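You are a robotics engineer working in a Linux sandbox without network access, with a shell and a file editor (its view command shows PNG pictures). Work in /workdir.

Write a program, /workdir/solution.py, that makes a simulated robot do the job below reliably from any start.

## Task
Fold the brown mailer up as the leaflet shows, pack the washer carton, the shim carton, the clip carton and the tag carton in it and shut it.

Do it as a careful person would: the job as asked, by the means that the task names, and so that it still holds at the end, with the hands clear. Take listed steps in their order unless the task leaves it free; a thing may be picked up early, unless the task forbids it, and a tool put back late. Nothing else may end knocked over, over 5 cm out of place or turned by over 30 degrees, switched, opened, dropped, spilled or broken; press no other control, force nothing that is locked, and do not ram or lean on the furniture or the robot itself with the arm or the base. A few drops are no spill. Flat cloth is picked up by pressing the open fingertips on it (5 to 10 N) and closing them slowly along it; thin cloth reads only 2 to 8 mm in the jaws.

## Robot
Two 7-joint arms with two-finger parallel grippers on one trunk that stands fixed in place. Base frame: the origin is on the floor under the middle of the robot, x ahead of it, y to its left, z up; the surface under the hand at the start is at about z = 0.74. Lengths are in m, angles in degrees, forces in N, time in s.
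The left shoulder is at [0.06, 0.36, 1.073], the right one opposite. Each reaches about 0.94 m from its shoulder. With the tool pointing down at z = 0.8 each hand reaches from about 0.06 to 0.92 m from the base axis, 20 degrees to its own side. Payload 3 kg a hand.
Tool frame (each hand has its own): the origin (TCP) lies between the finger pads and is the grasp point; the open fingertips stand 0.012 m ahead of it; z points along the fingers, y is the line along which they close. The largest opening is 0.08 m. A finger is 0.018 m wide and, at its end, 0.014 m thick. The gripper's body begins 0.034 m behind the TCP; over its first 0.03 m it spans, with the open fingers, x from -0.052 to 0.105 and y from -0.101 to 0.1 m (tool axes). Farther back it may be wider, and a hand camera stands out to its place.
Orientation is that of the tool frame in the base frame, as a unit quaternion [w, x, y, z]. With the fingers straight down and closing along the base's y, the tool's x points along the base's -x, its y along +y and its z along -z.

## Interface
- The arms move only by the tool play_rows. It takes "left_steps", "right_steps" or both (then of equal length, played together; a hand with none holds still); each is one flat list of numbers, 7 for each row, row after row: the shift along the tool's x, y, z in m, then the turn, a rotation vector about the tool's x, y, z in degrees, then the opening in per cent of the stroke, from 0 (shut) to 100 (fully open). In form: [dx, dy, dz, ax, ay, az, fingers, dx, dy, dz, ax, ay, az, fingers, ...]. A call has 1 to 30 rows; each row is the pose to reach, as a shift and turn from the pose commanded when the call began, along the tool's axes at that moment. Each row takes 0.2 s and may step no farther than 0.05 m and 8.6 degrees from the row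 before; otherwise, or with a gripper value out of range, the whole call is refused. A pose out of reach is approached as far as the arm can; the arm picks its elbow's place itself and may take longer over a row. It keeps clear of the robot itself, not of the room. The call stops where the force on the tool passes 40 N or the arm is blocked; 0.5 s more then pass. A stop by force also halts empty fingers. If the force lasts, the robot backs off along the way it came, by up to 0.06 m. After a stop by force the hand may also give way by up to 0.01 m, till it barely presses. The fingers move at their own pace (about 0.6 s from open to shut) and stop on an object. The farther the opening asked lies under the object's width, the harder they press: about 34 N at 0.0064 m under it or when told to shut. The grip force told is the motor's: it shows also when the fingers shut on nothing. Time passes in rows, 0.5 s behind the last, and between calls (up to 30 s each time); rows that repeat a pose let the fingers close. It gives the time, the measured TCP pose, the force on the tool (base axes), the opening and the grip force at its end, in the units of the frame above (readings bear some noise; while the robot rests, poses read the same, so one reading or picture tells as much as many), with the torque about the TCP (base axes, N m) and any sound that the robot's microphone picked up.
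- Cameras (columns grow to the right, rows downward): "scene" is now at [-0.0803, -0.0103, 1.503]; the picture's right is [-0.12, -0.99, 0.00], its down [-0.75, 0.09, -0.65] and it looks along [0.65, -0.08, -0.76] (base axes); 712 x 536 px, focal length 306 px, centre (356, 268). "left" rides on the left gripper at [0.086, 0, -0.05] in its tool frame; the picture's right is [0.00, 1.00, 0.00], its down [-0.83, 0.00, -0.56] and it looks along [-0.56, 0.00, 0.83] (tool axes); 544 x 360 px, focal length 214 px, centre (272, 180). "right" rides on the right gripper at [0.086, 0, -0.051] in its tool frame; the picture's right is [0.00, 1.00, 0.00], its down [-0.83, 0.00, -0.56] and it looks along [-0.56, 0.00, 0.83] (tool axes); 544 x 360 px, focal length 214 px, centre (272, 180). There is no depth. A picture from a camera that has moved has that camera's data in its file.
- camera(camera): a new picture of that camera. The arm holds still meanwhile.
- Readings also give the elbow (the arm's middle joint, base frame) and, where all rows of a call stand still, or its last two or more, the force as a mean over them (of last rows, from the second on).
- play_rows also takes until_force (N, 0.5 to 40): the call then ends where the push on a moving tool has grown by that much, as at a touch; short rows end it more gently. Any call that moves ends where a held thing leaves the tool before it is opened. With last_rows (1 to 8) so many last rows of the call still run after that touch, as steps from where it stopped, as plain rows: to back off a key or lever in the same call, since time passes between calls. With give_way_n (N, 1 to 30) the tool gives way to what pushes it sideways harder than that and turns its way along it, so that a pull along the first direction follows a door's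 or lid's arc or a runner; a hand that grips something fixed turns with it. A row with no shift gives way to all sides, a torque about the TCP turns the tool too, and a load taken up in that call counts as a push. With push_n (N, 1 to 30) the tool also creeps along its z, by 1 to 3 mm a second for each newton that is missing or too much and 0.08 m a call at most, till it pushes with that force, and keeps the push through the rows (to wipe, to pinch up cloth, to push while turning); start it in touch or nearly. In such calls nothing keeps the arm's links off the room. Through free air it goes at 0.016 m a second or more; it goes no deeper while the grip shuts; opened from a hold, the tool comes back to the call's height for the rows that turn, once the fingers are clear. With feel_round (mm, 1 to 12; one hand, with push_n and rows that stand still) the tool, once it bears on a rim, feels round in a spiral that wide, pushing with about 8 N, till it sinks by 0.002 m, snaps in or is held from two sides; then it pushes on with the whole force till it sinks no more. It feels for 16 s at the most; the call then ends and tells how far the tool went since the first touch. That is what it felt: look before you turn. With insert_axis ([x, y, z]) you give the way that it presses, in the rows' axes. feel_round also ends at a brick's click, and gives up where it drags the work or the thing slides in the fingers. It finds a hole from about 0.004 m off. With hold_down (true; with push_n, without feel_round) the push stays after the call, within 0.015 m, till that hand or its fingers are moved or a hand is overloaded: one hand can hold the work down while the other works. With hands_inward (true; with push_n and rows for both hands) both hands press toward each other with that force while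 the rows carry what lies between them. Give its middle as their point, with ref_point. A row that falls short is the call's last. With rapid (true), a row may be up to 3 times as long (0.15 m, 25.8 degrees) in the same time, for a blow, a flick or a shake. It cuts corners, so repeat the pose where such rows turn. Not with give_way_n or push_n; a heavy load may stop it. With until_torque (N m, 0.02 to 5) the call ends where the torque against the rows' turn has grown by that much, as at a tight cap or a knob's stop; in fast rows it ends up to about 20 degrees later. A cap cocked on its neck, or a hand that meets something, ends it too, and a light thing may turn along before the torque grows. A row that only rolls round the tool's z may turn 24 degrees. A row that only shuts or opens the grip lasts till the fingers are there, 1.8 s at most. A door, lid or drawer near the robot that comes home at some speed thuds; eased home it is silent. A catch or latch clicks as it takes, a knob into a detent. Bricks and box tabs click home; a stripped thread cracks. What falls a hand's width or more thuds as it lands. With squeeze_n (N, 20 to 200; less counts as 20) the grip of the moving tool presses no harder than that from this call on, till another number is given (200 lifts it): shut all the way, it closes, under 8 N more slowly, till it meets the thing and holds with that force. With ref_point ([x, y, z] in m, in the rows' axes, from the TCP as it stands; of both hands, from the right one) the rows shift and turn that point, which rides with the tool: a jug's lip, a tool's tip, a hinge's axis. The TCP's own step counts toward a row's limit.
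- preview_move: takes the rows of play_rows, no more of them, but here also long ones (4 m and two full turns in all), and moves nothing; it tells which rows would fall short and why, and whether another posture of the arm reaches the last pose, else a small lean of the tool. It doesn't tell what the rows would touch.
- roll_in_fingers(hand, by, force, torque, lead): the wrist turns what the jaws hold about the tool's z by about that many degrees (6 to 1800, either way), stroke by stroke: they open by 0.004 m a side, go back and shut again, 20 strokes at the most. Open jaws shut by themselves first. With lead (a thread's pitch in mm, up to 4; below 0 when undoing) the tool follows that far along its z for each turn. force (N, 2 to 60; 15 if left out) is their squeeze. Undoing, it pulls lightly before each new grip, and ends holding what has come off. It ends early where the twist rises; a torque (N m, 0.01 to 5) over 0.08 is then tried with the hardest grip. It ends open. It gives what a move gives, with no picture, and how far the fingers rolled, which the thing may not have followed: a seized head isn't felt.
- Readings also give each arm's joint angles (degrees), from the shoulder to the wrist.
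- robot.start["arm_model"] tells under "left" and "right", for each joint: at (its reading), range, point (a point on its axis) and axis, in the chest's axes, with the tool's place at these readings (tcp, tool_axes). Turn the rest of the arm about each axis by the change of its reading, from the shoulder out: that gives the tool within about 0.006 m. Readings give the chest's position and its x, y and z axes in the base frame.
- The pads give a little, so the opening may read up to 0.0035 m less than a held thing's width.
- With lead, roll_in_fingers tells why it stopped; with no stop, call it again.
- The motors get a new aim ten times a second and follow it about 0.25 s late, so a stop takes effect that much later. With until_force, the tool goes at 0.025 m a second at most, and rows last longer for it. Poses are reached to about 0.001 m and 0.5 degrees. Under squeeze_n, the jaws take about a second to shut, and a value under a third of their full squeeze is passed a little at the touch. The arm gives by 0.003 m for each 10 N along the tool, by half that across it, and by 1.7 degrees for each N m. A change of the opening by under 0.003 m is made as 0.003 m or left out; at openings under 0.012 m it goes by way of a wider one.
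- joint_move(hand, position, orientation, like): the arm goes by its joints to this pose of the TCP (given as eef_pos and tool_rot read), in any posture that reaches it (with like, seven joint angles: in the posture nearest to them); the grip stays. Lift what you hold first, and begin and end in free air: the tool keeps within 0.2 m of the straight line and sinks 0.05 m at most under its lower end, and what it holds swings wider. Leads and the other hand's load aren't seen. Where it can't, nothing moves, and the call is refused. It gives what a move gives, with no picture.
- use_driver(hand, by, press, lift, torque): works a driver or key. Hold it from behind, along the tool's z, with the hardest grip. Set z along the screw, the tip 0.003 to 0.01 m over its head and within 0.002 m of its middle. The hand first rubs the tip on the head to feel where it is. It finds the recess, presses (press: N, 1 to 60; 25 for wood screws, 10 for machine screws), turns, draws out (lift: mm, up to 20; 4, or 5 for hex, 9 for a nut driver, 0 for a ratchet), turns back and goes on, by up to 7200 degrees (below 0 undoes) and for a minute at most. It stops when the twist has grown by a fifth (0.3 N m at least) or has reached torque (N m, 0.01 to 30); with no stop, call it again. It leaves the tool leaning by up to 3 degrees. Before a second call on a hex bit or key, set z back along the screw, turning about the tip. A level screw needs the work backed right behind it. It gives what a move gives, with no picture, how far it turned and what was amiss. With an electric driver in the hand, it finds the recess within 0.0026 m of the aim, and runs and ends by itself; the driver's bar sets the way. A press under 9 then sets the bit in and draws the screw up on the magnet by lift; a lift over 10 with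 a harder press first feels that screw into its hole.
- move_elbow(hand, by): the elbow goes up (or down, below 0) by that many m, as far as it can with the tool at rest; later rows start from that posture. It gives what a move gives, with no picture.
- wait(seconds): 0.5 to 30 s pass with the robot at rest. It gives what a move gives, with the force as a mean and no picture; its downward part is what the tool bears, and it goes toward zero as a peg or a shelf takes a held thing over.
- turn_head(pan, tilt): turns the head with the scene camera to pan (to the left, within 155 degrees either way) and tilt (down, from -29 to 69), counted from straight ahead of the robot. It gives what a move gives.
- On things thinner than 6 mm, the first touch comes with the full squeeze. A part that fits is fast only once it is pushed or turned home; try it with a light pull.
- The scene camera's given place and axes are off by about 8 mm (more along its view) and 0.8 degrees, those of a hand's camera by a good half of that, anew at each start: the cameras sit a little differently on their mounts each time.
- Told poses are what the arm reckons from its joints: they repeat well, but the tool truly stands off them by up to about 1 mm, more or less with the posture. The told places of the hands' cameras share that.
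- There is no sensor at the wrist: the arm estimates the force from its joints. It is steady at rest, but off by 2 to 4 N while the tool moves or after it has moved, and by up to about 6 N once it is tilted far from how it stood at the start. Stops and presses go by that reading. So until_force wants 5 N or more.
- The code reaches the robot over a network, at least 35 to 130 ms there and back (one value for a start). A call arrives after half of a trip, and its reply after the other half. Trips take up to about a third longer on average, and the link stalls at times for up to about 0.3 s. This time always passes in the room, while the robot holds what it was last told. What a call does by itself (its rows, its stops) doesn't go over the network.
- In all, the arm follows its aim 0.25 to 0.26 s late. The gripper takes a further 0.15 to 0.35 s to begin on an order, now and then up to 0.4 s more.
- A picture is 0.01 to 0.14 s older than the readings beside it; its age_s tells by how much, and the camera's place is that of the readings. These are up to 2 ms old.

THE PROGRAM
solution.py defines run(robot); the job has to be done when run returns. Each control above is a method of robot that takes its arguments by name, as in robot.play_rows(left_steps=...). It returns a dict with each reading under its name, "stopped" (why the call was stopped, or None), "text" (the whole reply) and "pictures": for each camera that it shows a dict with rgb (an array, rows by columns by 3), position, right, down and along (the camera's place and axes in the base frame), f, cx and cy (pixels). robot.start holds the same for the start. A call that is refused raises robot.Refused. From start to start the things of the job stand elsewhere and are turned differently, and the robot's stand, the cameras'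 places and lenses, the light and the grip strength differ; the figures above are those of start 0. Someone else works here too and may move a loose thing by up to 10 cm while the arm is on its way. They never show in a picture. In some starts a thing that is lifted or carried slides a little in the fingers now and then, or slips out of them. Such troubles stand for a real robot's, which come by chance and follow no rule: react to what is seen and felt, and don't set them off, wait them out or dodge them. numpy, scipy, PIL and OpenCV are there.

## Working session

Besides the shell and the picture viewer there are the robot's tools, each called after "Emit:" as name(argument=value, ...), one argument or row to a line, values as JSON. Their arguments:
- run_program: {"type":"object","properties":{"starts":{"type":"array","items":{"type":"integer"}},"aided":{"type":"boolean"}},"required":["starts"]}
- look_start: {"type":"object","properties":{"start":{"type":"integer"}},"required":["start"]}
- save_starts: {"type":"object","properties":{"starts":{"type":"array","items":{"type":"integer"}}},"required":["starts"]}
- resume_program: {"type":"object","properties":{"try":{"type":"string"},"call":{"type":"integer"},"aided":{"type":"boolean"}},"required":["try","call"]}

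Start 0 reads:
t: 0.0
left_eef_pos: [0.6238, 0.1605, 1.0056]
left_tool_rot: [0.0, 0.0, 1.0, 0.0]
left_wrist_force: [0.0, 0.0, 0.0]
left_wrist_torque: [0.0, 0.0, 0.0]
left_gripper_width: 0.08
left_grasp_force: 0.1
left_joint angles: [15.8, 12.3, 3.9, 112.6, -1.0, 55.2, 20.1]
left_elbow: [0.2011, 0.314, 1.364]
right_eef_pos: [0.4718, -0.292, 1.007]
right_tool_rot: [-0.001, 0.0, 1.0, 0.0]
right_wrist_force: [0.0, 0.0, 0.0]
right_wrist_torque: [0.0, 0.0, 0.0]
right_gripper_width: 0.08
right_grasp_force: 0.0
right_joint angles: [4.6, -17.6, 4.8, 147.7, 1.9, 49.9, 7.9]
right_elbow: [0.042, -0.354, 1.3991]
chest position: [0.0001, -0.0, 1.0729]
chest axes: [[1.0, 0.0, 0.0], [0.0, 1.0, 0.0], [0.0, 0.0, 1.0]]
head pan, tilt: [-7.1, 49.4]
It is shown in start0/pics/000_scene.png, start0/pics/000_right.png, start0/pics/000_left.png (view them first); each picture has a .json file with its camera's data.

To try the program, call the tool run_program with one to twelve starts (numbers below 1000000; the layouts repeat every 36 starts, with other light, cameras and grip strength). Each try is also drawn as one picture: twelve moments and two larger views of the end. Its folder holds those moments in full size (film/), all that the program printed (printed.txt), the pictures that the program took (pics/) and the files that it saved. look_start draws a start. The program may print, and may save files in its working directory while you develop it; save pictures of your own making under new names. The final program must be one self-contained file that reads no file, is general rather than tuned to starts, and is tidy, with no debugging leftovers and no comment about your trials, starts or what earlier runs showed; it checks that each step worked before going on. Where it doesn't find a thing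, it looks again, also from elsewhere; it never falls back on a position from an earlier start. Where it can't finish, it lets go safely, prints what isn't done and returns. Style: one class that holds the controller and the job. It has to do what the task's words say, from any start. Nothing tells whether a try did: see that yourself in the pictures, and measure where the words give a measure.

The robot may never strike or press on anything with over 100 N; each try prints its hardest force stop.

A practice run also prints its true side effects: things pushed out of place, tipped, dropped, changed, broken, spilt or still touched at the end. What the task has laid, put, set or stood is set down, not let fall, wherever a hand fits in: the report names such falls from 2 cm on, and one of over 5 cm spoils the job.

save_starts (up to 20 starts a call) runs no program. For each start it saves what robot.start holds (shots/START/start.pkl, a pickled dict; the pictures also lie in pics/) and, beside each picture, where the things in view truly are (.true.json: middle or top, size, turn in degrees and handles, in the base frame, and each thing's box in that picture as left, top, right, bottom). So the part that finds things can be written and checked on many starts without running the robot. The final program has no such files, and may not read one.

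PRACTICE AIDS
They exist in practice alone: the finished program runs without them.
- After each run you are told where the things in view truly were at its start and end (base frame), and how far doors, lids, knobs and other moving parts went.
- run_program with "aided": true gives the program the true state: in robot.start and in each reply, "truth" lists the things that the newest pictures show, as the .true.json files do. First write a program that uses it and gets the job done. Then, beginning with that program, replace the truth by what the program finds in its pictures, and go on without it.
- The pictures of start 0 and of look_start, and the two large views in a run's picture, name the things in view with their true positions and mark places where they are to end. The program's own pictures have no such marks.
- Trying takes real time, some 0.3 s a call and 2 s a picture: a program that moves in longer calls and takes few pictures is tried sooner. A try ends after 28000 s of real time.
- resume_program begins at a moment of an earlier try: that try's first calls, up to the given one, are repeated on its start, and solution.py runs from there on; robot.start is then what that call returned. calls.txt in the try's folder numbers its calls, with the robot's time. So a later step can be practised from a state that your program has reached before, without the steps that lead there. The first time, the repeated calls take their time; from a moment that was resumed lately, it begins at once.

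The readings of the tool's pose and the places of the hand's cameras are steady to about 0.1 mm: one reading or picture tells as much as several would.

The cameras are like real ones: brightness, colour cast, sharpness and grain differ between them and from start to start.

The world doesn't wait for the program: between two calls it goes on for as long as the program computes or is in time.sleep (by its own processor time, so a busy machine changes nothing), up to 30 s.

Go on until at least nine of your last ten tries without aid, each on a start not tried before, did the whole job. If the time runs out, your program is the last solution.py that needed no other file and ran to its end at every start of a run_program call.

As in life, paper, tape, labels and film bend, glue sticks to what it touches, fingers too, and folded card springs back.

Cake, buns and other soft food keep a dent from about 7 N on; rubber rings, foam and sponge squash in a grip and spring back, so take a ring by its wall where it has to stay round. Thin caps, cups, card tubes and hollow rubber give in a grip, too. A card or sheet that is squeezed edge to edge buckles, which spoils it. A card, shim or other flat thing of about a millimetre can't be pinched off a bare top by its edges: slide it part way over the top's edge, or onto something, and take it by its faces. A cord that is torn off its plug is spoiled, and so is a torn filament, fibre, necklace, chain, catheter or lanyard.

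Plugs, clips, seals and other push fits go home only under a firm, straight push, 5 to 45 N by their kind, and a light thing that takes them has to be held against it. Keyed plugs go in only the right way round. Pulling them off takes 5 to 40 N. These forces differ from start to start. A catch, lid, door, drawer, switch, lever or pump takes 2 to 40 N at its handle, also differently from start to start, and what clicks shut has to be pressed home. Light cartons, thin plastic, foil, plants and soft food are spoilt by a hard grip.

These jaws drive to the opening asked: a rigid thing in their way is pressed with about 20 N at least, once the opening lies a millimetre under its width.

```bash
cd /workdir; ls -laR . | head -50; cat start0/pics/*.json; nproc; free -g; python3 -V
```

```text
.:
total 16
drwxr-xr-x  4 agent agent 4096 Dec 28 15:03 .
drwxr-xr-x 22 root  root  4096 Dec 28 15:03 ..
drwxr-xr-x  2 agent agent 4096 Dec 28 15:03 pics
drwxr-xr-x  3 agent agent 4096 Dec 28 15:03 start0

./pics:
total 8
drwxr-xr-x 2 agent agent 4096 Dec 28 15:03 .
drwxr-xr-x 4 agent agent 4096 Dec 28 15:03 ..

./start0:
total 12
drwxr-xr-x 3 agent agent 4096 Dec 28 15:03 .
drwxr-xr-x 4 agent agent 4096 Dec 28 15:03 ..
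drwxr-xr-x 2 agent agent 4096 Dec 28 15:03 pics

./start0/pics:
total 1108
drwxr-xr-x 2 agent agent   4096 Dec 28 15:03 .
drwxr-xr-x 3 agent agent   4096 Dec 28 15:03 ..
-rw-r--r-- 1 agent agent    194 Jan  1  1970 000_left.json
-rw-r--r-- 1 agent agent 310396 Jan  1  1970 000_left.png
-rw-r--r-- 1 agent agent    197 Jan  1  1970 000_right.json
-rw-r--r-- 1 agent agent 258727 Jan  1  1970 000_right.png
-rw-r--r-- 1 agent agent    200 Jan  1  1970 000_scene.json
-rw-r--r-- 1 agent agent 540400 Jan  1  1970 000_scene.png
{"position": [0.5377, 0.1614, 1.0554], "right": [0.0001, 1.0, 0.0007], "down": [0.8263, -0.0005, 0.5632], "along": [0.5632, 0.0006, -0.8263], "f": 214.1, "cx": 272.0, "cy": 180.0, "age_s": 0.02}{"position": [0.3867, -0.2926, 1.0579], "right": [0.0007, 1.0, 0.0003], "down": [0.8275, -0.0007, 0.5615], "along": [0.5615, -0.0001, -0.8275], "f": 214.1, "cx": 272.0, "cy": 180.0, "age_s": 0.022}{"position": [-0.0803, -0.0103, 1.503], "right": [-0.1228, -0.9924, 0.0], "down": [-0.7537, 0.0932, -0.6505], "along": [0.6456, -0.0799, -0.7595], "f": 306.3, "cx": 356.0, "cy": 268.0, "age_s": 0.029}2
               total        used        free      shared  buff/cache   available
Mem:               3           0           3           0           0           3
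Swap:              0           0           0
Python 3.13.15
```

View /workdir/start0/pics/000_scene.png

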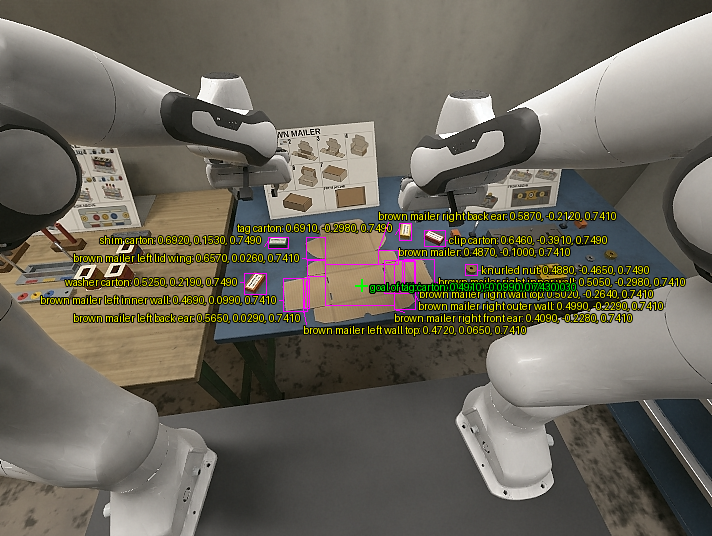

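View /workdir/start0/pics/000_right.png

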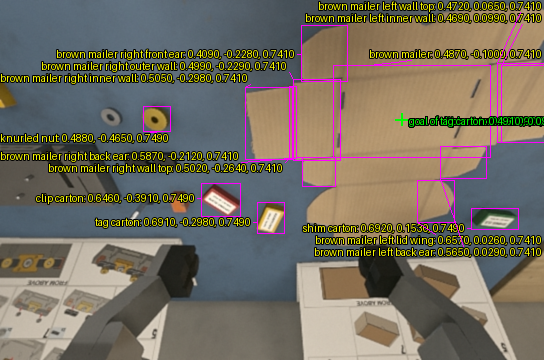

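View /workdir/start0/pics/000_left.png

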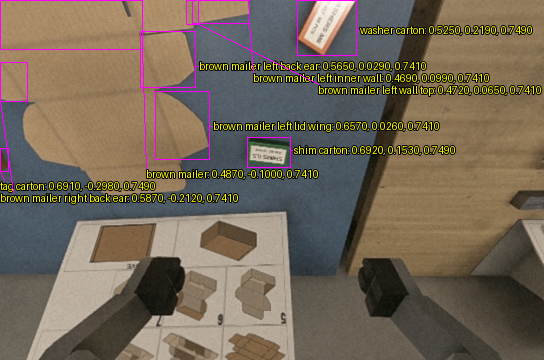

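Emit:
save_starts(
  starts=[0,1,2,3,4,5,6,7,8,9,10,11,12,13,14,15,16,17],
)

```text
shots/0: start.pkl, pics/000_scene.true.json, pics/000_right.true.json, pics/000_left.true.json
shots/1: start.pkl, pics/000_scene.true.json, pics/000_right.true.json, pics/000_left.true.json
shots/2: start.pkl, pics/000_scene.true.json, pics/000_right.true.json, pics/000_left.true.json
shots/3: start.pkl, pics/000_scene.true.json, pics/000_right.true.json, pics/000_left.true.json
shots/4: start.pkl, pics/000_scene.true.json, pics/000_right.true.json, pics/000_left.true.json
shots/5: start.pkl, pics/000_scene.true.json, pics/000_right.true.json, pics/000_left.true.json
shots/6: start.pkl, pics/000_scene.true.json, pics/000_right.true.json, pics/000_left.true.json
shots/7: start.pkl, pics/000_scene.true.json, pics/000_right.true.json, pics/000_left.true.json
shots/8: start.pkl, pics/000_scene.true.json, pics/000_right.true.json, pics/000_left.true.json
shots/9: start.pkl, pics/000_scene.true.json, pics/000_right.true.json, pics/000_left.true.json
shots/10: start.pkl, pics/000_scene.true.json, pics/000_right.true.json, pics/000_left.true.json
shots/11: start.pkl, pics/000_scene.true.json, pics/000_right.true.json, pics/000_left.true.json
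shots/12: start.pkl, pics/000_scene.true.json, pics/000_right.true.json, pics/000_left.true.json
shots/13: start.pkl, pics/000_scene.true.json, pics/000_right.true.json, pics/000_left.true.json
shots/14: start.pkl, pics/000_scene.true.json, pics/000_right.true.json, pics/000_left.true.json
shots/15: start.pkl, pics/000_scene.true.json, pics/000_right.true.json, pics/000_left.true.json
shots/16: start.pkl, pics/000_scene.true.json, pics/000_right.true.json, pics/000_left.true.json
shots/17: start.pkl, pics/000_scene.true.json, pics/000_right.true.json, pics/000_left.true.json
```

```bash
cd /workdir; ls -R . | head -60
```

```text
.:
pics
shots
start0

./pics:

./shots:
0
1
10
11
12
13
14
15
16
17
2
3
4
5
6
7
8
9

./shots/0:
pics
start.pkl

./shots/0/pics:
000_left.json
000_left.png
000_left.true.json
000_right.json
000_right.png
000_right.true.json
000_scene.json
000_scene.png
000_scene.true.json

./shots/1:
pics
start.pkl

./shots/1/pics:
000_left.json
000_left.png
000_left.true.json
000_right.json
000_right.png
000_right.true.json
000_scene.json
000_scene.png
000_scene.true.json

./shots/10:
pics
start.pkl
```

Emit:
save_starts(
  starts=[18,19,20,21,22,23,24,25,26,27,28,29,30,31,32,33,34,35],
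)

```text
shots/18: start.pkl, pics/000_scene.true.json, pics/000_right.true.json, pics/000_left.true.json
shots/19: start.pkl, pics/000_scene.true.json, pics/000_right.true.json, pics/000_left.true.json
shots/20: start.pkl, pics/000_scene.true.json, pics/000_right.true.json, pics/000_left.true.json
shots/21: start.pkl, pics/000_scene.true.json, pics/000_right.true.json, pics/000_left.true.json
shots/22: start.pkl, pics/000_scene.true.json, pics/000_right.true.json, pics/000_left.true.json
shots/23: start.pkl, pics/000_scene.true.json, pics/000_right.true.json, pics/000_left.true.json
shots/24: start.pkl, pics/000_scene.true.json, pics/000_right.true.json, pics/000_left.true.json
shots/25: start.pkl, pics/000_scene.true.json, pics/000_right.true.json, pics/000_left.true.json
shots/26: start.pkl, pics/000_scene.true.json, pics/000_right.true.json, pics/000_left.true.json
shots/27: start.pkl, pics/000_scene.true.json, pics/000_right.true.json, pics/000_left.true.json
shots/28: start.pkl, pics/000_scene.true.json, pics/000_right.true.json, pics/000_left.true.json
shots/29: start.pkl, pics/000_scene.true.json, pics/000_right.true.json, pics/000_left.true.json
shots/30: start.pkl, pics/000_scene.true.json, pics/000_right.true.json, pics/000_left.true.json
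shots/31: start.pkl, pics/000_scene.true.json, pics/000_right.true.json, pics/000_left.true.json
shots/32: start.pkl, pics/000_scene.true.json, pics/000_right.true.json, pics/000_left.true.json
shots/33: start.pkl, pics/000_scene.true.json, pics/000_right.true.json, pics/000_left.true.json
shots/34: start.pkl, pics/000_scene.true.json, pics/000_right.true.json, pics/000_left.true.json
shots/35: start.pkl, pics/000_scene.true.json, pics/000_right.true.json, pics/000_left.true.json
```

```bash
cd /workdir; cat shots/0/pics/000_scene.true.json; python3 -c "
import pickle
s=pickle.load(open('shots/0/start.pkl','rb'))
for k,v in s.items():
    if k=='pictures':
        for c,p in v.items(): print(c,{a:(b if a!='rgb' else b.shape) for a,b in p.items()})
    else: print(k,v)
"
```

```text
{"time_s": 0.0, "things": [{"name": "brown mailer", "centre": [0.487, -0.1, 0.741], "size": [0.196, 0.118, 0.003], "yaw": -85.0, "tilt": 0, "foot_top_z": [0.74, 0.743], "box": [325, 264, 394, 305]}, {"name": "washer carton", "centre": [0.525, 0.219, 0.749], "size": [0.062, 0.036, 0.018], "yaw": -28.0, "tilt": 0, "foot_top_z": [0.74, 0.758], "box": [244, 273, 266, 294]}, {"name": "brown mailer inside", "top": [0.491, -0.099, 0.743], "size": [0.152, 0.091], "yaw": -85.0}, {"name": "shim carton", "centre": [0.692, 0.153, 0.749], "size": [0.062, 0.036, 0.018], "yaw": -98.0, "tilt": 0, "foot_top_z": [0.74, 0.758], "box": [268, 237, 288, 248]}, {"name": "clip carton", "centre": [0.646, -0.391, 0.749], "size": [0.062, 0.036, 0.018], "yaw": -133.0, "tilt": 0, "foot_top_z": [0.74, 0.758], "box": [424, 230, 445, 246]}, {"name": "tag carton", "centre": [0.691, -0.298, 0.749], "size": [0.062, 0.036, 0.018], "yaw": -19.0, "tilt": 0, "foot_top_z": [0.74, 0.758], "box": [399, 223, 411, 240]}, {"name": "brown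 mailer right inner wall", "centre": [0.505, -0.298, 0.741], "handles": [[0.507, -0.321, 0.741]], "moves": "turns", "axis": [-1.0, -0.09, 0.0], "pivot": [0.502, -0.267, 0.741], "now": 0.0, "shut_open": [90.0, 0.0], "box": [404, 259, 434, 288]}, {"name": "brown mailer right wall top", "centre": [0.502, -0.264, 0.741], "moves": "turns", "axis": [-1.0, -0.09, 0.0], "pivot": [0.501, -0.26, 0.741], "now": 0.0, "shut_open": [90.0, 0.0], "box": [402, 261, 415, 288]}, {"name": "brown mailer right outer wall", "centre": [0.499, -0.229, 0.741], "moves": "turns", "axis": [-1.0, -0.09, 0.0], "pivot": [0.496, -0.198, 0.741], "now": -0.0, "shut_open": [90.0, 0.0], "box": [384, 260, 414, 293]}, {"name": "brown mailer right front ear", "centre": [0.409, -0.228, 0.741], "handles": [[0.415, -0.249, 0.741]], "moves": "turns", "axis": [-1.0, -0.09, 0.0], "pivot": [0.405, -0.202, 0.741], "now": -0.0, "shut_open": [90.0, 0.0], "box": [394, 291, 415, 309]}, {"name": "brown mailer left lid wing", "centre": [0.657, 0.026, 0.741], "handles": [[0.667, 0.05, 0.741]], "moves": "turns", "axis": [1.0, 0.09, 0.0], "pivot": [0.656, 0.003, 0.741], "now": 0.0, "shut_open": [90.0, 0.0], "box": [306, 237, 325, 259]}, {"name": "brown mailer right back ear", "centre": [0.587, -0.212, 0.741], "handles": [[0.585, -0.233, 0.741]], "moves": "turns", "axis": [-1.0, -0.09, 0.0], "pivot": [0.586, -0.186, 0.741], "now": 0.0, "shut_open": [90.0, 0.0], "box": [378, 250, 398, 264]}, {"name": "brown mailer left back ear", "centre": [0.565, 0.029, 0.741], "handles": [[0.559, 0.049, 0.741]], "moves": "turns", "axis": [1.0, 0.09, 0.0], "pivot": [0.569, 0.003, 0.741], "now": 0.0, "shut_open": [90.0, 0.0], "box": [307, 260, 325, 276]}, {"name": "knurled nut", "centre": [0.488, -0.465, 0.749], "size": [0.034, 0.034, 0.018], "yaw":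 -90.0, "tilt": 0, "foot_top_z": [0.74, 0.758], "box": [465, 264, 477, 275]}, {"name": "brown mailer left inner wall", "centre": [0.469, 0.099, 0.741], "handles": [[0.467, 0.122, 0.741]], "moves": "turns", "axis": [1.0, 0.09, 0.0], "pivot": [0.472, 0.068, 0.741], "now": 0.0, "shut_open": [90.0, 0.0], "box": [283, 278, 307, 311]}, {"name": "brown mailer left wall top", "centre": [0.472, 0.065, 0.741], "moves": "turns", "axis": [1.0, 0.09, 0.0], "pivot": [0.473, 0.061, 0.741], "now": 0.0, "shut_open": [90.0, 0.0], "box": [303, 278, 309, 308]}]}stopped None
text t: 0.0
left_eef_pos: [0.6238, 0.1605, 1.0056]
left_tool_rot: [0.0, 0.0, 1.0, 0.0]
left_wrist_force: [0.0, 0.0, 0.0]
left_wrist_torque: [0.0, 0.0, 0.0]
left_gripper_width: 0.08
left_grasp_force: 0.1
left_joint angles: [15.8, 12.3, 3.9, 112.6, -1.0, 55.2, 20.1]
left_elbow: [0.2011, 0.314, 1.364]
right_eef_pos: [0.4718, -0.292, 1.007]
right_tool_rot: [-0.001, 0.0, 1.0, 0.0]
right_wrist_force: [0.0, 0.0, 0.0]
right_wrist_torque: [0.0, 0.0, 0.0]
right_gripper_width: 0.08
right_grasp_force: 0.0
right_joint angles: [4.6, -17.6, 4.8, 147.7, 1.9, 49.9, 7.9]
right_elbow: [0.042, -0.354, 1.3991]
chest position: [0.0001, -0.0, 1.0729]
chest axes: [[1.0, 0.0, 0.0], [0.0, 1.0, 0.0], [0.0, 0.0, 1.0]]
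head pan, tilt: [-7.1, 49.4]
t 0.0
left_eef_pos [0.6238, 0.1605, 1.0056]
left_tool_rot [0.0, 0.0, 1.0, 0.0]
left_wrist_force [0.0, 0.0, 0.0]
left_wrist_torque [0.0, 0.0, 0.0]
left_gripper_width 0.08
left_grasp_force 0.1
left_joint angles [15.8, 12.3, 3.9, 112.6, -1.0, 55.2, 20.1]
left_elbow [0.2011, 0.314, 1.364]
right_eef_pos [0.4718, -0.292, 1.007]
right_tool_rot [-0.001, 0.0, 1.0, 0.0]
right_wrist_force [0.0, 0.0, 0.0]
right_wrist_torque [0.0, 0.0, 0.0]
right_gripper_width 0.08
right_grasp_force 0.0
right_joint angles [4.6, -17.6, 4.8, 147.7, 1.9, 49.9, 7.9]
right_elbow [0.042, -0.354, 1.3991]
chest position [0.0001, -0.0, 1.0729]
chest axes [[1.0, 0.0, 0.0], [0.0, 1.0, 0.0], [0.0, 0.0, 1.0]]
head pan, tilt [-7.1, 49.4]
scene {'position': array([-0.0803, -0.0103,  1.503 ]), 'right': array([-0.1228, -0.9924,  0.    ]), 'down': array([-0.7537,  0.0932, -0.6505]), 'along': array([ 0.6456, -0.0799, -0.7595]), 'f': 306.3, 'cx': 356.0, 'cy': 268.0, 'age_s': 0.029, 'rgb': (536, 712, 3)}
right {'position': array([ 0.3867, -0.2926,  1.0579]), 'right': array([7.e-04, 1.e+00, 3.e-04]), 'down': array([ 8.275e-01, -7.000e-04,  5.615e-01]), 'along': array([ 5.615e-01, -1.000e-04, -8.275e-01]), 'f': 214.1, 'cx': 272.0, 'cy': 180.0, 'age_s': 0.022, 'rgb': (360, 544, 3)}
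left {'position': array([0.5377, 0.1614, 1.0554]), 'right': array([1.e-04, 1.e+00, 7.e-04]), 'down': array([ 8.263e-01, -5.000e-04,  5.632e-01]), 'along': array([ 5.632e-01,  6.000e-04, -8.263e-01]), 'f': 214.1, 'cx': 272.0, 'cy': 180.0, 'age_s': 0.02, 'rgb': (360, 544, 3)}
arm_model {'left': {'at': [15.8, 12.31, 3.86, 112.55, -1.0, 55.18, 20.14], 'range': [[-164.0, 164.0], [-99.0, 99.0], [-164.0, 164.0], [6.0, 174.0], [-164.0, 164.0], [-33.0, 179.0], [-209.0, 119.0]], 'point': [[0.06, 0.36, 0.0], [0.06, 0.36, 0.0], [0.1248, 0.3417, 0.3087], [0.2007, 0.3144, 0.2912], [0.5414, 0.191, 0.1396], [0.5414, 0.191, 0.1396], [0.624, 0.1607, 0.0326]], 'axis': [[0.0, 0.0, -1.0], [0.2722, 0.9622, 0.0], [-0.2052, 0.058, -0.977], [0.3349, 0.9421, -0.0144], [-0.7706, 0.2827, 0.5712], [0.3443, 0.9388, 0.0], [0.0002, 0.0, 1.0]], 'slides': [False, False, False, False, False, False, False], 'tcp': [0.6239, 0.1607, -0.0674], 'tool_axes': [[-1.0, 0.0001, 0.0002], [0.0001, 1.0, 0.0], [-0.0002, 0.0, -1.0]]}, 'right': {'at': [4.56, -17.58, 4.81, 147.73, 1.9, 49.92, 7.95], 'range': [[-164.0, 164.0], [-99.0, 99.0], [-164.0, 164.0], [6.0, 174.0], [-164.0, 164.0], [-33.0, 179.0], [-209.0, 119.0]], 'point': [[0.06, -0.36, 0.0], [0.06, -0.36, 0.0], [-0.0351, -0.3676, 0.3012], [0.0425, -0.3545, 0.3261], [0.3853, -0.304, 0.1412], [0.3853, -0.304, 0.1412], [0.4722, -0.2919, 0.034]], 'axis': [[0.0, 0.0, 1.0], [-0.0795, 0.9968, 0.0], [-0.301, -0.024, 0.9533], [-0.1588, 0.987, -0.0253], [0.7566, 0.1052, -0.6454], [-0.1377, 0.9905, 0.0], [-0.002, -0.0003, -1.0]], 'slides': [False, False, False, False, False, False, False], 'tcp': [0.472, -0.292, -0.066], 'tool_axes': [[-1.0, 0.0006, 0.002], [0.0006, 1.0, -0.0003], [-0.002, -0.0003, -1.0]]}}
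```

```bash
cd /workdir; cat > dump.py <<'E'
import json,pickle,glob
import numpy as np
def things(s):
    d={}
    for c in ['scene','left','right']:
        for t in json.load(open(f'shots/{s}/pics/000_{c}.true.json'))['things']:
            d[t['name']]=t
    return d
if __name__=='__main__':
  for s in range(36):
    d=things(s); m=d.get('brown mailer')
    st=pickle.load(open(f'shots/{s}/start.pkl','rb'))
    print(s,m['centre'],m['size'],m['yaw'],d.get('brown mailer inside',{}).get('size'),st['chest position'],len(d))
    print('    ',[(k.split()[0],v['centre'][:2],v['yaw']) for k,v in d.items() if 'carton' in k],set(tuple(v['size']) for k,v in d.items() if 'carton' in k),[(k,v['centre'][:2]) for k,v in d.items() if 'carton' not in k and 'mailer' not in k])
E
python3 dump.py
```

```text
0 [0.487, -0.1, 0.741] [0.196, 0.118, 0.003] -85.0 [0.152, 0.091] [0.0001, -0.0, 1.0729] 16
     [('washer', [0.525, 0.219], -28.0), ('shim', [0.692, 0.153], -98.0), ('clip', [0.646, -0.391], -133.0), ('tag', [0.691, -0.298], -19.0)] {(0.062, 0.036, 0.018)} [('knurled nut', [0.488, -0.465])]
1 [0.471, -0.068, 0.741] [0.196, 0.118, 0.003] -81.0 [0.152, 0.091] [-0.0001, 0.0, 1.0731] 16
     [('washer', [0.541, 0.259], -9.0), ('shim', [0.729, 0.132], 34.0), ('clip', [0.507, -0.363], 49.0), ('tag', [0.604, -0.283], 141.0)] {(0.062, 0.036, 0.018)} [('knurled nut', [0.488, -0.465]), ('clamp strap', [0.563, -0.5]), ('heel block', [0.648, -0.47])]
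2 [0.578, -0.107, 0.741] [0.196, 0.118, 0.003] -112.0 [0.152, 0.091] [-0.0, -0.0002, 1.073] 16
     [('washer', [0.46, 0.239], 35.0), ('shim', [0.552, 0.216], -170.0), ('clip', [0.528, -0.395], -3.0), ('tag', [0.659, -0.374], -87.0)] {(0.062, 0.036, 0.018)} []
3 [0.481, -0.072, 0.741] [0.196, 0.118, 0.003] -106.0 [0.152, 0.091] [-0.0001, 0.0, 1.0729] 16
     [('washer', [0.428, 0.152], -130.0), ('shim', [0.676, 0.182], -156.0), ('clip', [0.451, -0.4], -139.0), ('tag', [0.694, -0.316], 32.0)] {(0.062, 0.036, 0.018)} []
4 [0.527, 0.123, 0.741] [0.196, 0.118, 0.003] -104.0 [0.152, 0.091] [0.0, 0.0, 1.0731] 16
     [('washer', [0.69, 0.323], -43.0), ('shim', [0.8, 0.296], 166.0), ('clip', [0.532, -0.225], 148.0), ('tag', [0.62, -0.138], -158.0)] {(0.062, 0.036, 0.018)} [('knurled nut', [0.538, -0.315]), ('clamp strap', [0.613, -0.35])]
5 [0.513, 0.038, 0.741] [0.196, 0.118, 0.003] -110.0 [0.152, 0.091] [-0.0001, -0.0, 1.0731] 16
     [('washer', [0.429, 0.309], -153.0), ('shim', [0.552, 0.308], 14.0), ('clip', [0.512, -0.276], 121.0), ('tag', [0.604, -0.276], 23.0)] {(0.062, 0.036, 0.018)} [('knurled nut', [0.488, -0.415]), ('heel block', [0.648, -0.42]), ('clamp strap', [0.563, -0.45])]
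6 [0.538, 0.083, 0.741] [0.196, 0.118, 0.003] -93.0 [0.152, 0.091] [0.0002, 0.0, 1.073] 16
     [('washer', [0.574, 0.417], 176.0), ('shim', [0.66, 0.395], 130.0), ('clip', [0.629, -0.251], 120.0), ('tag', [0.704, -0.128], -16.0)] {(0.062, 0.036, 0.018)} [('knurled nut', [0.538, -0.315])]
7 [0.518, -0.025, 0.741] [0.196, 0.118, 0.003] -111.0 [0.152, 0.091] [0.0, -0.0001, 1.0732] 16
     [('washer', [0.465, 0.27], 151.0), ('shim', [0.555, 0.292], -22.0), ('clip', [0.397, -0.309], -82.0), ('tag', [0.708, -0.279], 77.0)] {(0.062, 0.036, 0.018)} []
8 [0.537, 0.053, 0.741] [0.196, 0.118, 0.003] -68.0 [0.152, 0.091] [-0.0, -0.0, 1.073] 16
     [('washer', [0.687, 0.337], -144.0), ('shim', [0.503, 0.364], 20.0), ('clip', [0.443, -0.17], -85.0), ('tag', [0.53, -0.23], -154.0)] {(0.062, 0.036, 0.018)} [('knurled nut', [0.538, -0.315])]
9 [0.565, -0.026, 0.741] [0.196, 0.118, 0.003] -96.0 [0.152, 0.091] [0.0001, -0.0, 1.0729] 16
     [('washer', [0.585, 0.307], 127.0), ('shim', [0.672, 0.283], -81.0), ('clip', [0.752, -0.299], -58.0), ('tag', [0.586, -0.351], 4.0)] {(0.062, 0.036, 0.018)} [('knurled nut', [0.588, -0.415])]
10 [0.598, 0.019, 0.741] [0.196, 0.118, 0.003] -128.0 [0.152, 0.091] [0.0001, 0.0001, 1.0729] 16
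     [('washer', [0.669, 0.296], -133.0), ('shim', [0.548, 0.311], 143.0), ('clip', [0.732, -0.279], -149.0), ('tag', [0.586, -0.326], 90.0)] {(0.062, 0.036, 0.018)} []
11 [0.465, 0.003, 0.741] [0.196, 0.118, 0.003] -100.0 [0.152, 0.091] [-0.0001, -0.0001, 1.073] 16
     [('washer', [0.451, 0.307], -93.0), ('shim', [0.577, 0.299], 24.0), ('clip', [0.627, -0.3], -167.0), ('tag', [0.417, -0.308], -77.0)] {(0.062, 0.036, 0.018)} [('heel block', [0.648, -0.42]), ('tee bolt', [0.648, -0.485]), ('clamp strap', [0.563, -0.45]), ('knurled nut', [0.488, -0.415])]
12 [0.6, 0.134, 0.741] [0.196, 0.118, 0.003] -138.0 [0.152, 0.091] [-0.0, 0.0001, 1.0732] 16
     [('washer', [0.493, 0.353], -142.0), ('shim', [0.636, 0.397], -179.0), ('clip', [0.782, -0.192], -172.0), ('tag', [0.65, -0.228], 39.0)] {(0.062, 0.036, 0.018)} [('knurled nut', [0.538, -0.315])]
13 [0.533, -0.037, 0.741] [0.196, 0.118, 0.003] -78.0 [0.152, 0.091] [0.0001, -0.0, 1.073] 16
     [('washer', [0.523, 0.298], -55.0), ('shim', [0.706, 0.22], -35.0), ('clip', [0.406, -0.254], 30.0), ('tag', [0.653, -0.326], 48.0)] {(0.062, 0.036, 0.018)} [('knurled nut', [0.488, -0.415]), ('heel block', [0.648, -0.42])]
14 [0.547, -0.051, 0.741] [0.196, 0.118, 0.003] -100.0 [0.152, 0.091] [-0.0, -0.0002, 1.0729] 16
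     [('washer', [0.508, 0.28], 44.0), ('shim', [0.696, 0.218], 118.0), ('clip', [0.552, -0.331], 167.0), ('tag', [0.441, -0.325], -82.0)] {(0.062, 0.036, 0.018)} []
15 [0.469, -0.012, 0.741] [0.196, 0.118, 0.003] -88.0 [0.152, 0.091] [0.0, 0.0, 1.073] 16
     [('washer', [0.535, 0.314], -96.0), ('shim', [0.631, 0.207], 78.0), ('clip', [0.517, -0.325], 48.0), ('tag', [0.422, -0.324], -59.0)] {(0.062, 0.036, 0.018)} [('knurled nut', [0.488, -0.415])]
16 [0.655, -0.077, 0.741] [0.196, 0.118, 0.003] -151.0 [0.152, 0.091] [-0.0001, 0.0001, 1.0729] 16
     [('washer', [0.874, 0.176], 67.0), ('shim', [0.648, 0.186], -143.0), ('clip', [0.51, -0.335], 11.0), ('tag', [0.656, -0.395], -57.0)] {(0.062, 0.036, 0.018)} [('knurled nut', [0.588, -0.465]), ('clamp strap', [0.663, -0.5])]
17 [0.555, -0.046, 0.741] [0.196, 0.118, 0.003] -110.0 [0.152, 0.091] [-0.0, 0.0001, 1.0732] 16
     [('washer', [0.809, 0.234], 55.0), ('shim', [0.684, 0.191], -43.0), ('clip', [0.456, -0.331], 47.0), ('tag', [0.706, -0.304], 150.0)] {(0.062, 0.036, 0.018)} [('heel block', [0.698, -0.42])]
18 [0.508, -0.02, 0.741] [0.196, 0.118, 0.003] -128.0 [0.152, 0.091] [-0.0, -0.0001, 1.0731] 16
     [('washer', [0.421, 0.275], -171.0), ('shim', [0.672, 0.256], -83.0), ('clip', [0.662, -0.336], -166.0), ('tag', [0.509, -0.289], -56.0)] {(0.062, 0.036, 0.018)} []
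19 [0.512, -0.021, 0.741] [0.196, 0.118, 0.003] -74.0 [0.152, 0.091] [-0.0001, 0.0, 1.0729] 16
     [('washer', [0.397, 0.273], 117.0), ('shim', [0.501, 0.356], -126.0), ('clip', [0.638, -0.276], -126.0), ('tag', [0.749, -0.17], 164.0)] {(0.062, 0.036, 0.018)} [('knurled nut', [0.488, -0.365])]
20 [0.592, 0.135, 0.741] [0.196, 0.118, 0.003] -94.0 [0.152, 0.091] [-0.0001, -0.0001, 1.073] 16
     [('washer', [0.625, 0.399], -121.0), ('shim', [0.724, 0.418], -135.0), ('clip', [0.568, -0.197], 154.0), ('tag', [0.724, -0.083], -172.0)] {(0.062, 0.036, 0.018)} [('knurled nut', [0.538, -0.315])]
21 [0.56, -0.156, 0.741] [0.196, 0.118, 0.003] -89.0 [0.152, 0.091] [-0.0001, -0.0, 1.0728] 16
     [('washer', [0.611, 0.206], -136.0), ('shim', [0.459, 0.178], -55.0), ('clip', [0.423, -0.363], 102.0), ('tag', [0.765, -0.331], -2.0)] {(0.062, 0.036, 0.018)} [('knurled nut', [0.538, -0.515])]
22 [0.476, -0.001, 0.741] [0.196, 0.118, 0.003] -99.0 [0.152, 0.091] [-0.0003, -0.0, 1.0728] 16
     [('washer', [0.725, 0.264], -31.0), ('shim', [0.632, 0.195], 31.0), ('clip', [0.534, -0.273], 146.0), ('tag', [0.721, -0.279], -20.0)] {(0.062, 0.036, 0.018)} [('heel block', [0.648, -0.42]), ('knurled nut', [0.488, -0.415]), ('clamp strap', [0.563, -0.45])]
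23 [0.6, 0.075, 0.741] [0.196, 0.118, 0.003] -39.0 [0.152, 0.091] [-0.0001, 0.0, 1.073] 16
     [('washer', [0.534, 0.381], -160.0), ('shim', [0.784, 0.385], -105.0), ('clip', [0.507, -0.142], -82.0), ('tag', [0.605, -0.186], 12.0)] {(0.062, 0.036, 0.018)} [('knurled nut', [0.588, -0.315]), ('clamp strap', [0.663, -0.35]), ('heel block', [0.748, -0.32]), ('thick washer', [0.588, -0.385])]
24 [0.584, 0.023, 0.741] [0.196, 0.118, 0.003] -96.0 [0.152, 0.091] [0.0001, -0.0, 1.073] 16
     [('washer', [0.776, 0.284], -120.0), ('shim', [0.516, 0.339], -71.0), ('clip', [0.459, -0.188], 147.0), ('tag', [0.723, -0.21], 169.0)] {(0.062, 0.036, 0.018)} [('heel block', [0.698, -0.37])]
25 [0.572, -0.023, 0.741] [0.196, 0.118, 0.003] -81.0 [0.152, 0.091] [0.0, 0.0, 1.0731] 16
     [('washer', [0.752, 0.216], 18.0), ('shim', [0.579, 0.316], 144.0), ('clip', [0.708, -0.303], -82.0), ('tag', [0.514, -0.381], -162.0)] {(0.062, 0.036, 0.018)} [('knurled nut', [0.588, -0.415])]
26 [0.504, 0.069, 0.741] [0.196, 0.118, 0.003] -55.0 [0.152, 0.091] [-0.0002, -0.0001, 1.073] 16
     [('washer', [0.517, 0.353], 26.0), ('shim', [0.65, 0.313], -147.0), ('clip', [0.745, -0.228], -52.0), ('tag', [0.476, -0.269], -178.0)] {(0.062, 0.036, 0.018)} [('heel block', [0.648, -0.37]), ('knurled nut', [0.488, -0.365])]
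27 [0.479, 0.005, 0.741] [0.196, 0.118, 0.003] -97.0 [0.152, 0.091] [0.0001, 0.0002, 1.0729] 16
     [('washer', [0.428, 0.274], 67.0), ('shim', [0.64, 0.198], 5.0), ('clip', [0.438, -0.313], -136.0), ('tag', [0.613, -0.329], 90.0)] {(0.062, 0.036, 0.018)} []
28 [0.528, -0.017, 0.741] [0.196, 0.118, 0.003] -87.0 [0.152, 0.091] [-0.0003, -0.0001, 1.0731] 16
     [('washer', [0.741, 0.211], 147.0), ('shim', [0.512, 0.3], 126.0), ('clip', [0.502, -0.303], 147.0), ('tag', [0.697, -0.222], -175.0)] {(0.062, 0.036, 0.018)} [('knurled nut', [0.538, -0.415]), ('clamp strap', [0.613, -0.45]), ('heel block', [0.698, -0.42]), ('thick washer', [0.538, -0.485]), ('tee bolt', [0.698, -0.485])]
29 [0.493, -0.096, 0.741] [0.196, 0.118, 0.003] -89.0 [0.152, 0.091] [0.0001, -0.0001, 1.073] 16
     [('washer', [0.396, 0.183], -150.0), ('shim', [0.454, 0.273], -65.0), ('clip', [0.659, -0.284], -18.0), ('tag', [0.672, -0.363], 54.0)] {(0.062, 0.036, 0.018)} [('knurled nut', [0.488, -0.465])]
30 [0.569, 0.063, 0.741] [0.196, 0.118, 0.003] -67.0 [0.152, 0.091] [-0.0001, 0.0001, 1.0729] 16
     [('washer', [0.489, 0.339], 161.0), ('shim', [0.75, 0.295], -109.0), ('clip', [0.516, -0.238], -165.0), ('tag', [0.77, -0.266], -141.0)] {(0.062, 0.036, 0.018)} []
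31 [0.507, -0.014, 0.741] [0.196, 0.118, 0.003] -67.0 [0.152, 0.091] [0.0001, -0.0, 1.0731] 16
     [('washer', [0.59, 0.32], 15.0), ('shim', [0.677, 0.303], -126.0), ('clip', [0.755, -0.124], -135.0), ('tag', [0.67, -0.287], -14.0)] {(0.062, 0.036, 0.018)} [('heel block', [0.648, -0.37])]
32 [0.552, -0.06, 0.741] [0.196, 0.118, 0.003] -122.0 [0.152, 0.091] [-0.0001, 0.0, 1.0731] 16
     [('washer', [0.678, 0.296], 62.0), ('shim', [0.707, 0.213], 153.0), ('clip', [0.521, -0.32], -119.0), ('tag', [0.72, -0.339], 77.0)] {(0.062, 0.036, 0.018)} [('knurled nut', [0.538, -0.415])]
33 [0.562, -0.006, 0.741] [0.196, 0.118, 0.003] -94.0 [0.152, 0.091] [-0.0001, 0.0, 1.073] 16
     [('washer', [0.673, 0.165], -44.0), ('shim', [0.801, 0.185], 9.0), ('clip', [0.484, -0.295], 105.0), ('tag', [0.739, -0.229], 7.0)] {(0.062, 0.036, 0.018)} [('knurled nut', [0.538, -0.465])]
34 [0.569, -0.068, 0.741] [0.196, 0.118, 0.003] -81.0 [0.152, 0.091] [-0.0, 0.0001, 1.0732] 16
     [('washer', [0.598, 0.258], -57.0), ('shim', [0.776, 0.22], 72.0), ('clip', [0.495, -0.375], 31.0), ('tag', [0.48, -0.286], -176.0)] {(0.062, 0.036, 0.018)} [('knurled nut', [0.588, -0.465])]
35 [0.512, -0.067, 0.741] [0.196, 0.118, 0.003] -91.0 [0.152, 0.091] [-0.0001, -0.0, 1.073] 16
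     [('washer', [0.43, 0.306], -19.0), ('shim', [0.653, 0.312], 29.0), ('clip', [0.427, -0.343], 45.0), ('tag', [0.661, -0.352], -31.0)] {(0.062, 0.036, 0.018)} [('heel block', [0.648, -0.42]), ('clamp strap', [0.563, -0.45]), ('tee bolt', [0.648, -0.485]), ('knurled nut', [0.488, -0.415])]
```

```bash
cd /workdir; python3 -c "
from PIL import Image
ims=[Image.open(f'shots/{s}/pics/000_scene.png').crop((130,90,610,390)) for s in [0,2,4,10,12,16,18,23,26,30,32,35]]
W=Image.new('RGB',(480*3,300*4))
for i,m in enumerate(ims): W.paste(m,(480*(i%3),300*(i//3)))
W.save('m1.png')
Image.open('shots/0/pics/000_scene.png').crop((230,110,470,340)).resize((1200,1150),Image.LANCZOS).save('m2.png')
"
python3 - <<'E'
from dump import *
names={}
for s in range(36):
    d=things(s); m=d['brown mailer']; c=np.array(m['centre']); a=np.radians(m['yaw'])
    R=np.array([[np.cos(a),np.sin(a),0],[-np.sin(a),np.cos(a),0],[0,0,1]])
    for k,v in d.items():
        if 'mailer' in k:
            e=names.setdefault(k,{})
            for key in ['centre','pivot','top']:
                if key in v: e.setdefault(key,[]).append(R@(np.array(v[key])-c))
            if 'handles' in v: e.setdefault('h',[]).append(R@(np.array(v['handles'][0])-c))
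            if 'axis' in v: e.setdefault('axis',[]).append(R@np.array(v['axis']))
            if 'shut_open' in v: e.setdefault('so',[]).append(v['shut_open']+[v['now']])
for k,e in names.items():
    print(k,{a:(np.round(np.mean(b,0),4).tolist(),len(b)) for a,b in e.items()})
E
```

```text
brown mailer {'centre': ([0.0, 0.0, 0.0], 36)}
brown mailer inside {'top': ([-0.0001, 0.004, 0.002], 36)}
brown mailer right inner wall {'centre': ([0.199, 0.0004, 0.0], 33), 'pivot': ([0.168, 0.0002, 0.0], 33), 'h': ([0.2222, 0.0003, 0.0], 33), 'axis': ([0.0009, -1.0003, 0.0], 33), 'so': ([90.0, 0.0, 0.0], 33)}
brown mailer right wall top {'centre': ([0.1648, 0.0003, 0.0], 35), 'pivot': ([0.1611, 0.0002, 0.0], 35), 'axis': ([0.0011, -1.0003, 0.0], 35), 'so': ([90.0, 0.0, 0.0], 35)}
brown mailer right outer wall {'centre': ([0.1298, 0.0004, 0.0], 29), 'pivot': ([0.0982, 0.0002, 0.0], 29), 'axis': ([0.0016, -1.0003, 0.0], 29), 'so': ([90.0, 0.0, 0.0], 29)}
brown mailer right front ear {'centre': ([0.1212, -0.089, 0.0], 20), 'pivot': ([0.0949, -0.091, 0.0], 20), 'h': ([0.1419, -0.0851, 0.0], 20), 'axis': ([0.0005, -1.0001, 0.0], 20), 'so': ([90.0, 0.0, 0.0], 20)}
brown mailer left lid wing {'centre': ([-0.1101, 0.1804, 0.0], 10), 'pivot': ([-0.087, 0.1779, 0.0], 10), 'h': ([-0.1328, 0.1925, 0.0], 10), 'axis': ([0.0016, 0.9997, 0.0], 10), 'so': ([90.0, 0.0, 0.0], 10)}
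brown mailer right back ear {'centre': ([0.1209, 0.0896, 0.0], 28), 'pivot': ([0.0945, 0.0914, 0.0], 28), 'h': ([0.1416, 0.0856, 0.0], 28), 'axis': ([0.0023, -1.0007, 0.0], 28), 'so': ([90.0, 0.0, 0.0], 28)}
brown mailer left back ear {'centre': ([-0.1214, 0.0891, 0.0], 20), 'pivot': ([-0.0951, 0.0911, 0.0], 20), 'h': ([-0.1421, 0.0852, 0.0], 20), 'axis': ([-0.0005, 1.0007, 0.0], 20), 'so': ([90.0, 0.0, 0.0], 20)}
brown mailer left inner wall {'centre': ([-0.1992, -0.0001, 0.0], 28), 'pivot': ([-0.1681, -0.0002, 0.0], 28), 'h': ([-0.2225, -0.0003, 0.0], 28), 'axis': ([-0.0005, 1.0008, 0.0], 28), 'so': ([90.0, 0.0, 0.0], 28)}
brown mailer left wall top {'centre': ([-0.1649, -0.0002, 0.0], 28), 'pivot': ([-0.1615, -0.0, 0.0], 28), 'axis': ([-0.0004, 1.0008, 0.0], 28), 'so': ([90.0, 0.0, 0.0], 28)}
brown mailer left front ear {'centre': ([-0.121, -0.0895, 0.0], 16), 'pivot': ([-0.0948, -0.0914, 0.0], 16), 'h': ([-0.1418, -0.0854, 0.0], 16), 'axis': ([-0.0005, 1.0005, 0.0], 16), 'so': ([90.0, 0.0, 0.0], 16)}
brown mailer left outer wall {'centre': ([-0.13, -0.0001, 0.0], 25), 'pivot': ([-0.0983, -0.0, 0.0], 25), 'axis': ([-0.0001, 1.0007, 0.0], 25), 'so': ([90.0, 0.0, 0.0], 25)}
brown mailer front wall {'centre': ([0.0003, -0.0902, 0.0], 10), 'pivot': ([0.0003, -0.0589, 0.0], 10), 'axis': ([-0.9999, -0.0024, 0.0], 10), 'so': ([90.0, 0.0, 0.0], 10)}
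brown mailer back wall {'centre': ([-0.0005, 0.0905, 0.0], 5), 'pivot': ([-0.0, 0.0589, 0.0], 5), 'axis': ([0.9994, 0.0047, 0.0], 5), 'so': ([90.0, 0.0, 0.0], 5)}
brown mailer right lid wing {'centre': ([0.1098, 0.1803, 0.0], 16), 'pivot': ([0.0865, 0.178, 0.0], 16), 'h': ([0.1325, 0.1925, 0.0], 16), 'axis': ([0.0029, -1.0008, 0.0], 16), 'so': ([90.0, 0.0, 0.0], 16)}
brown mailer lid {'centre': ([-0.0008, 0.1795, 0.0], 4), 'pivot': ([-0.0006, 0.122, 0.0], 4), 'axis': ([0.9987, 0.0049, 0.0], 4), 'so': ([90.0, 0.0, 0.0], 4)}
brown mailer tuck flap {'centre': ([-0.0005, 0.2647, 0.0], 2), 'pivot': ([-0.0002, 0.2368, 0.0], 2), 'h': ([-0.0001, 0.2851, 0.0], 2), 'axis': ([0.9986, 0.0017, 0.0], 2), 'so': ([90.0, 0.0, 0.0], 2)}
```

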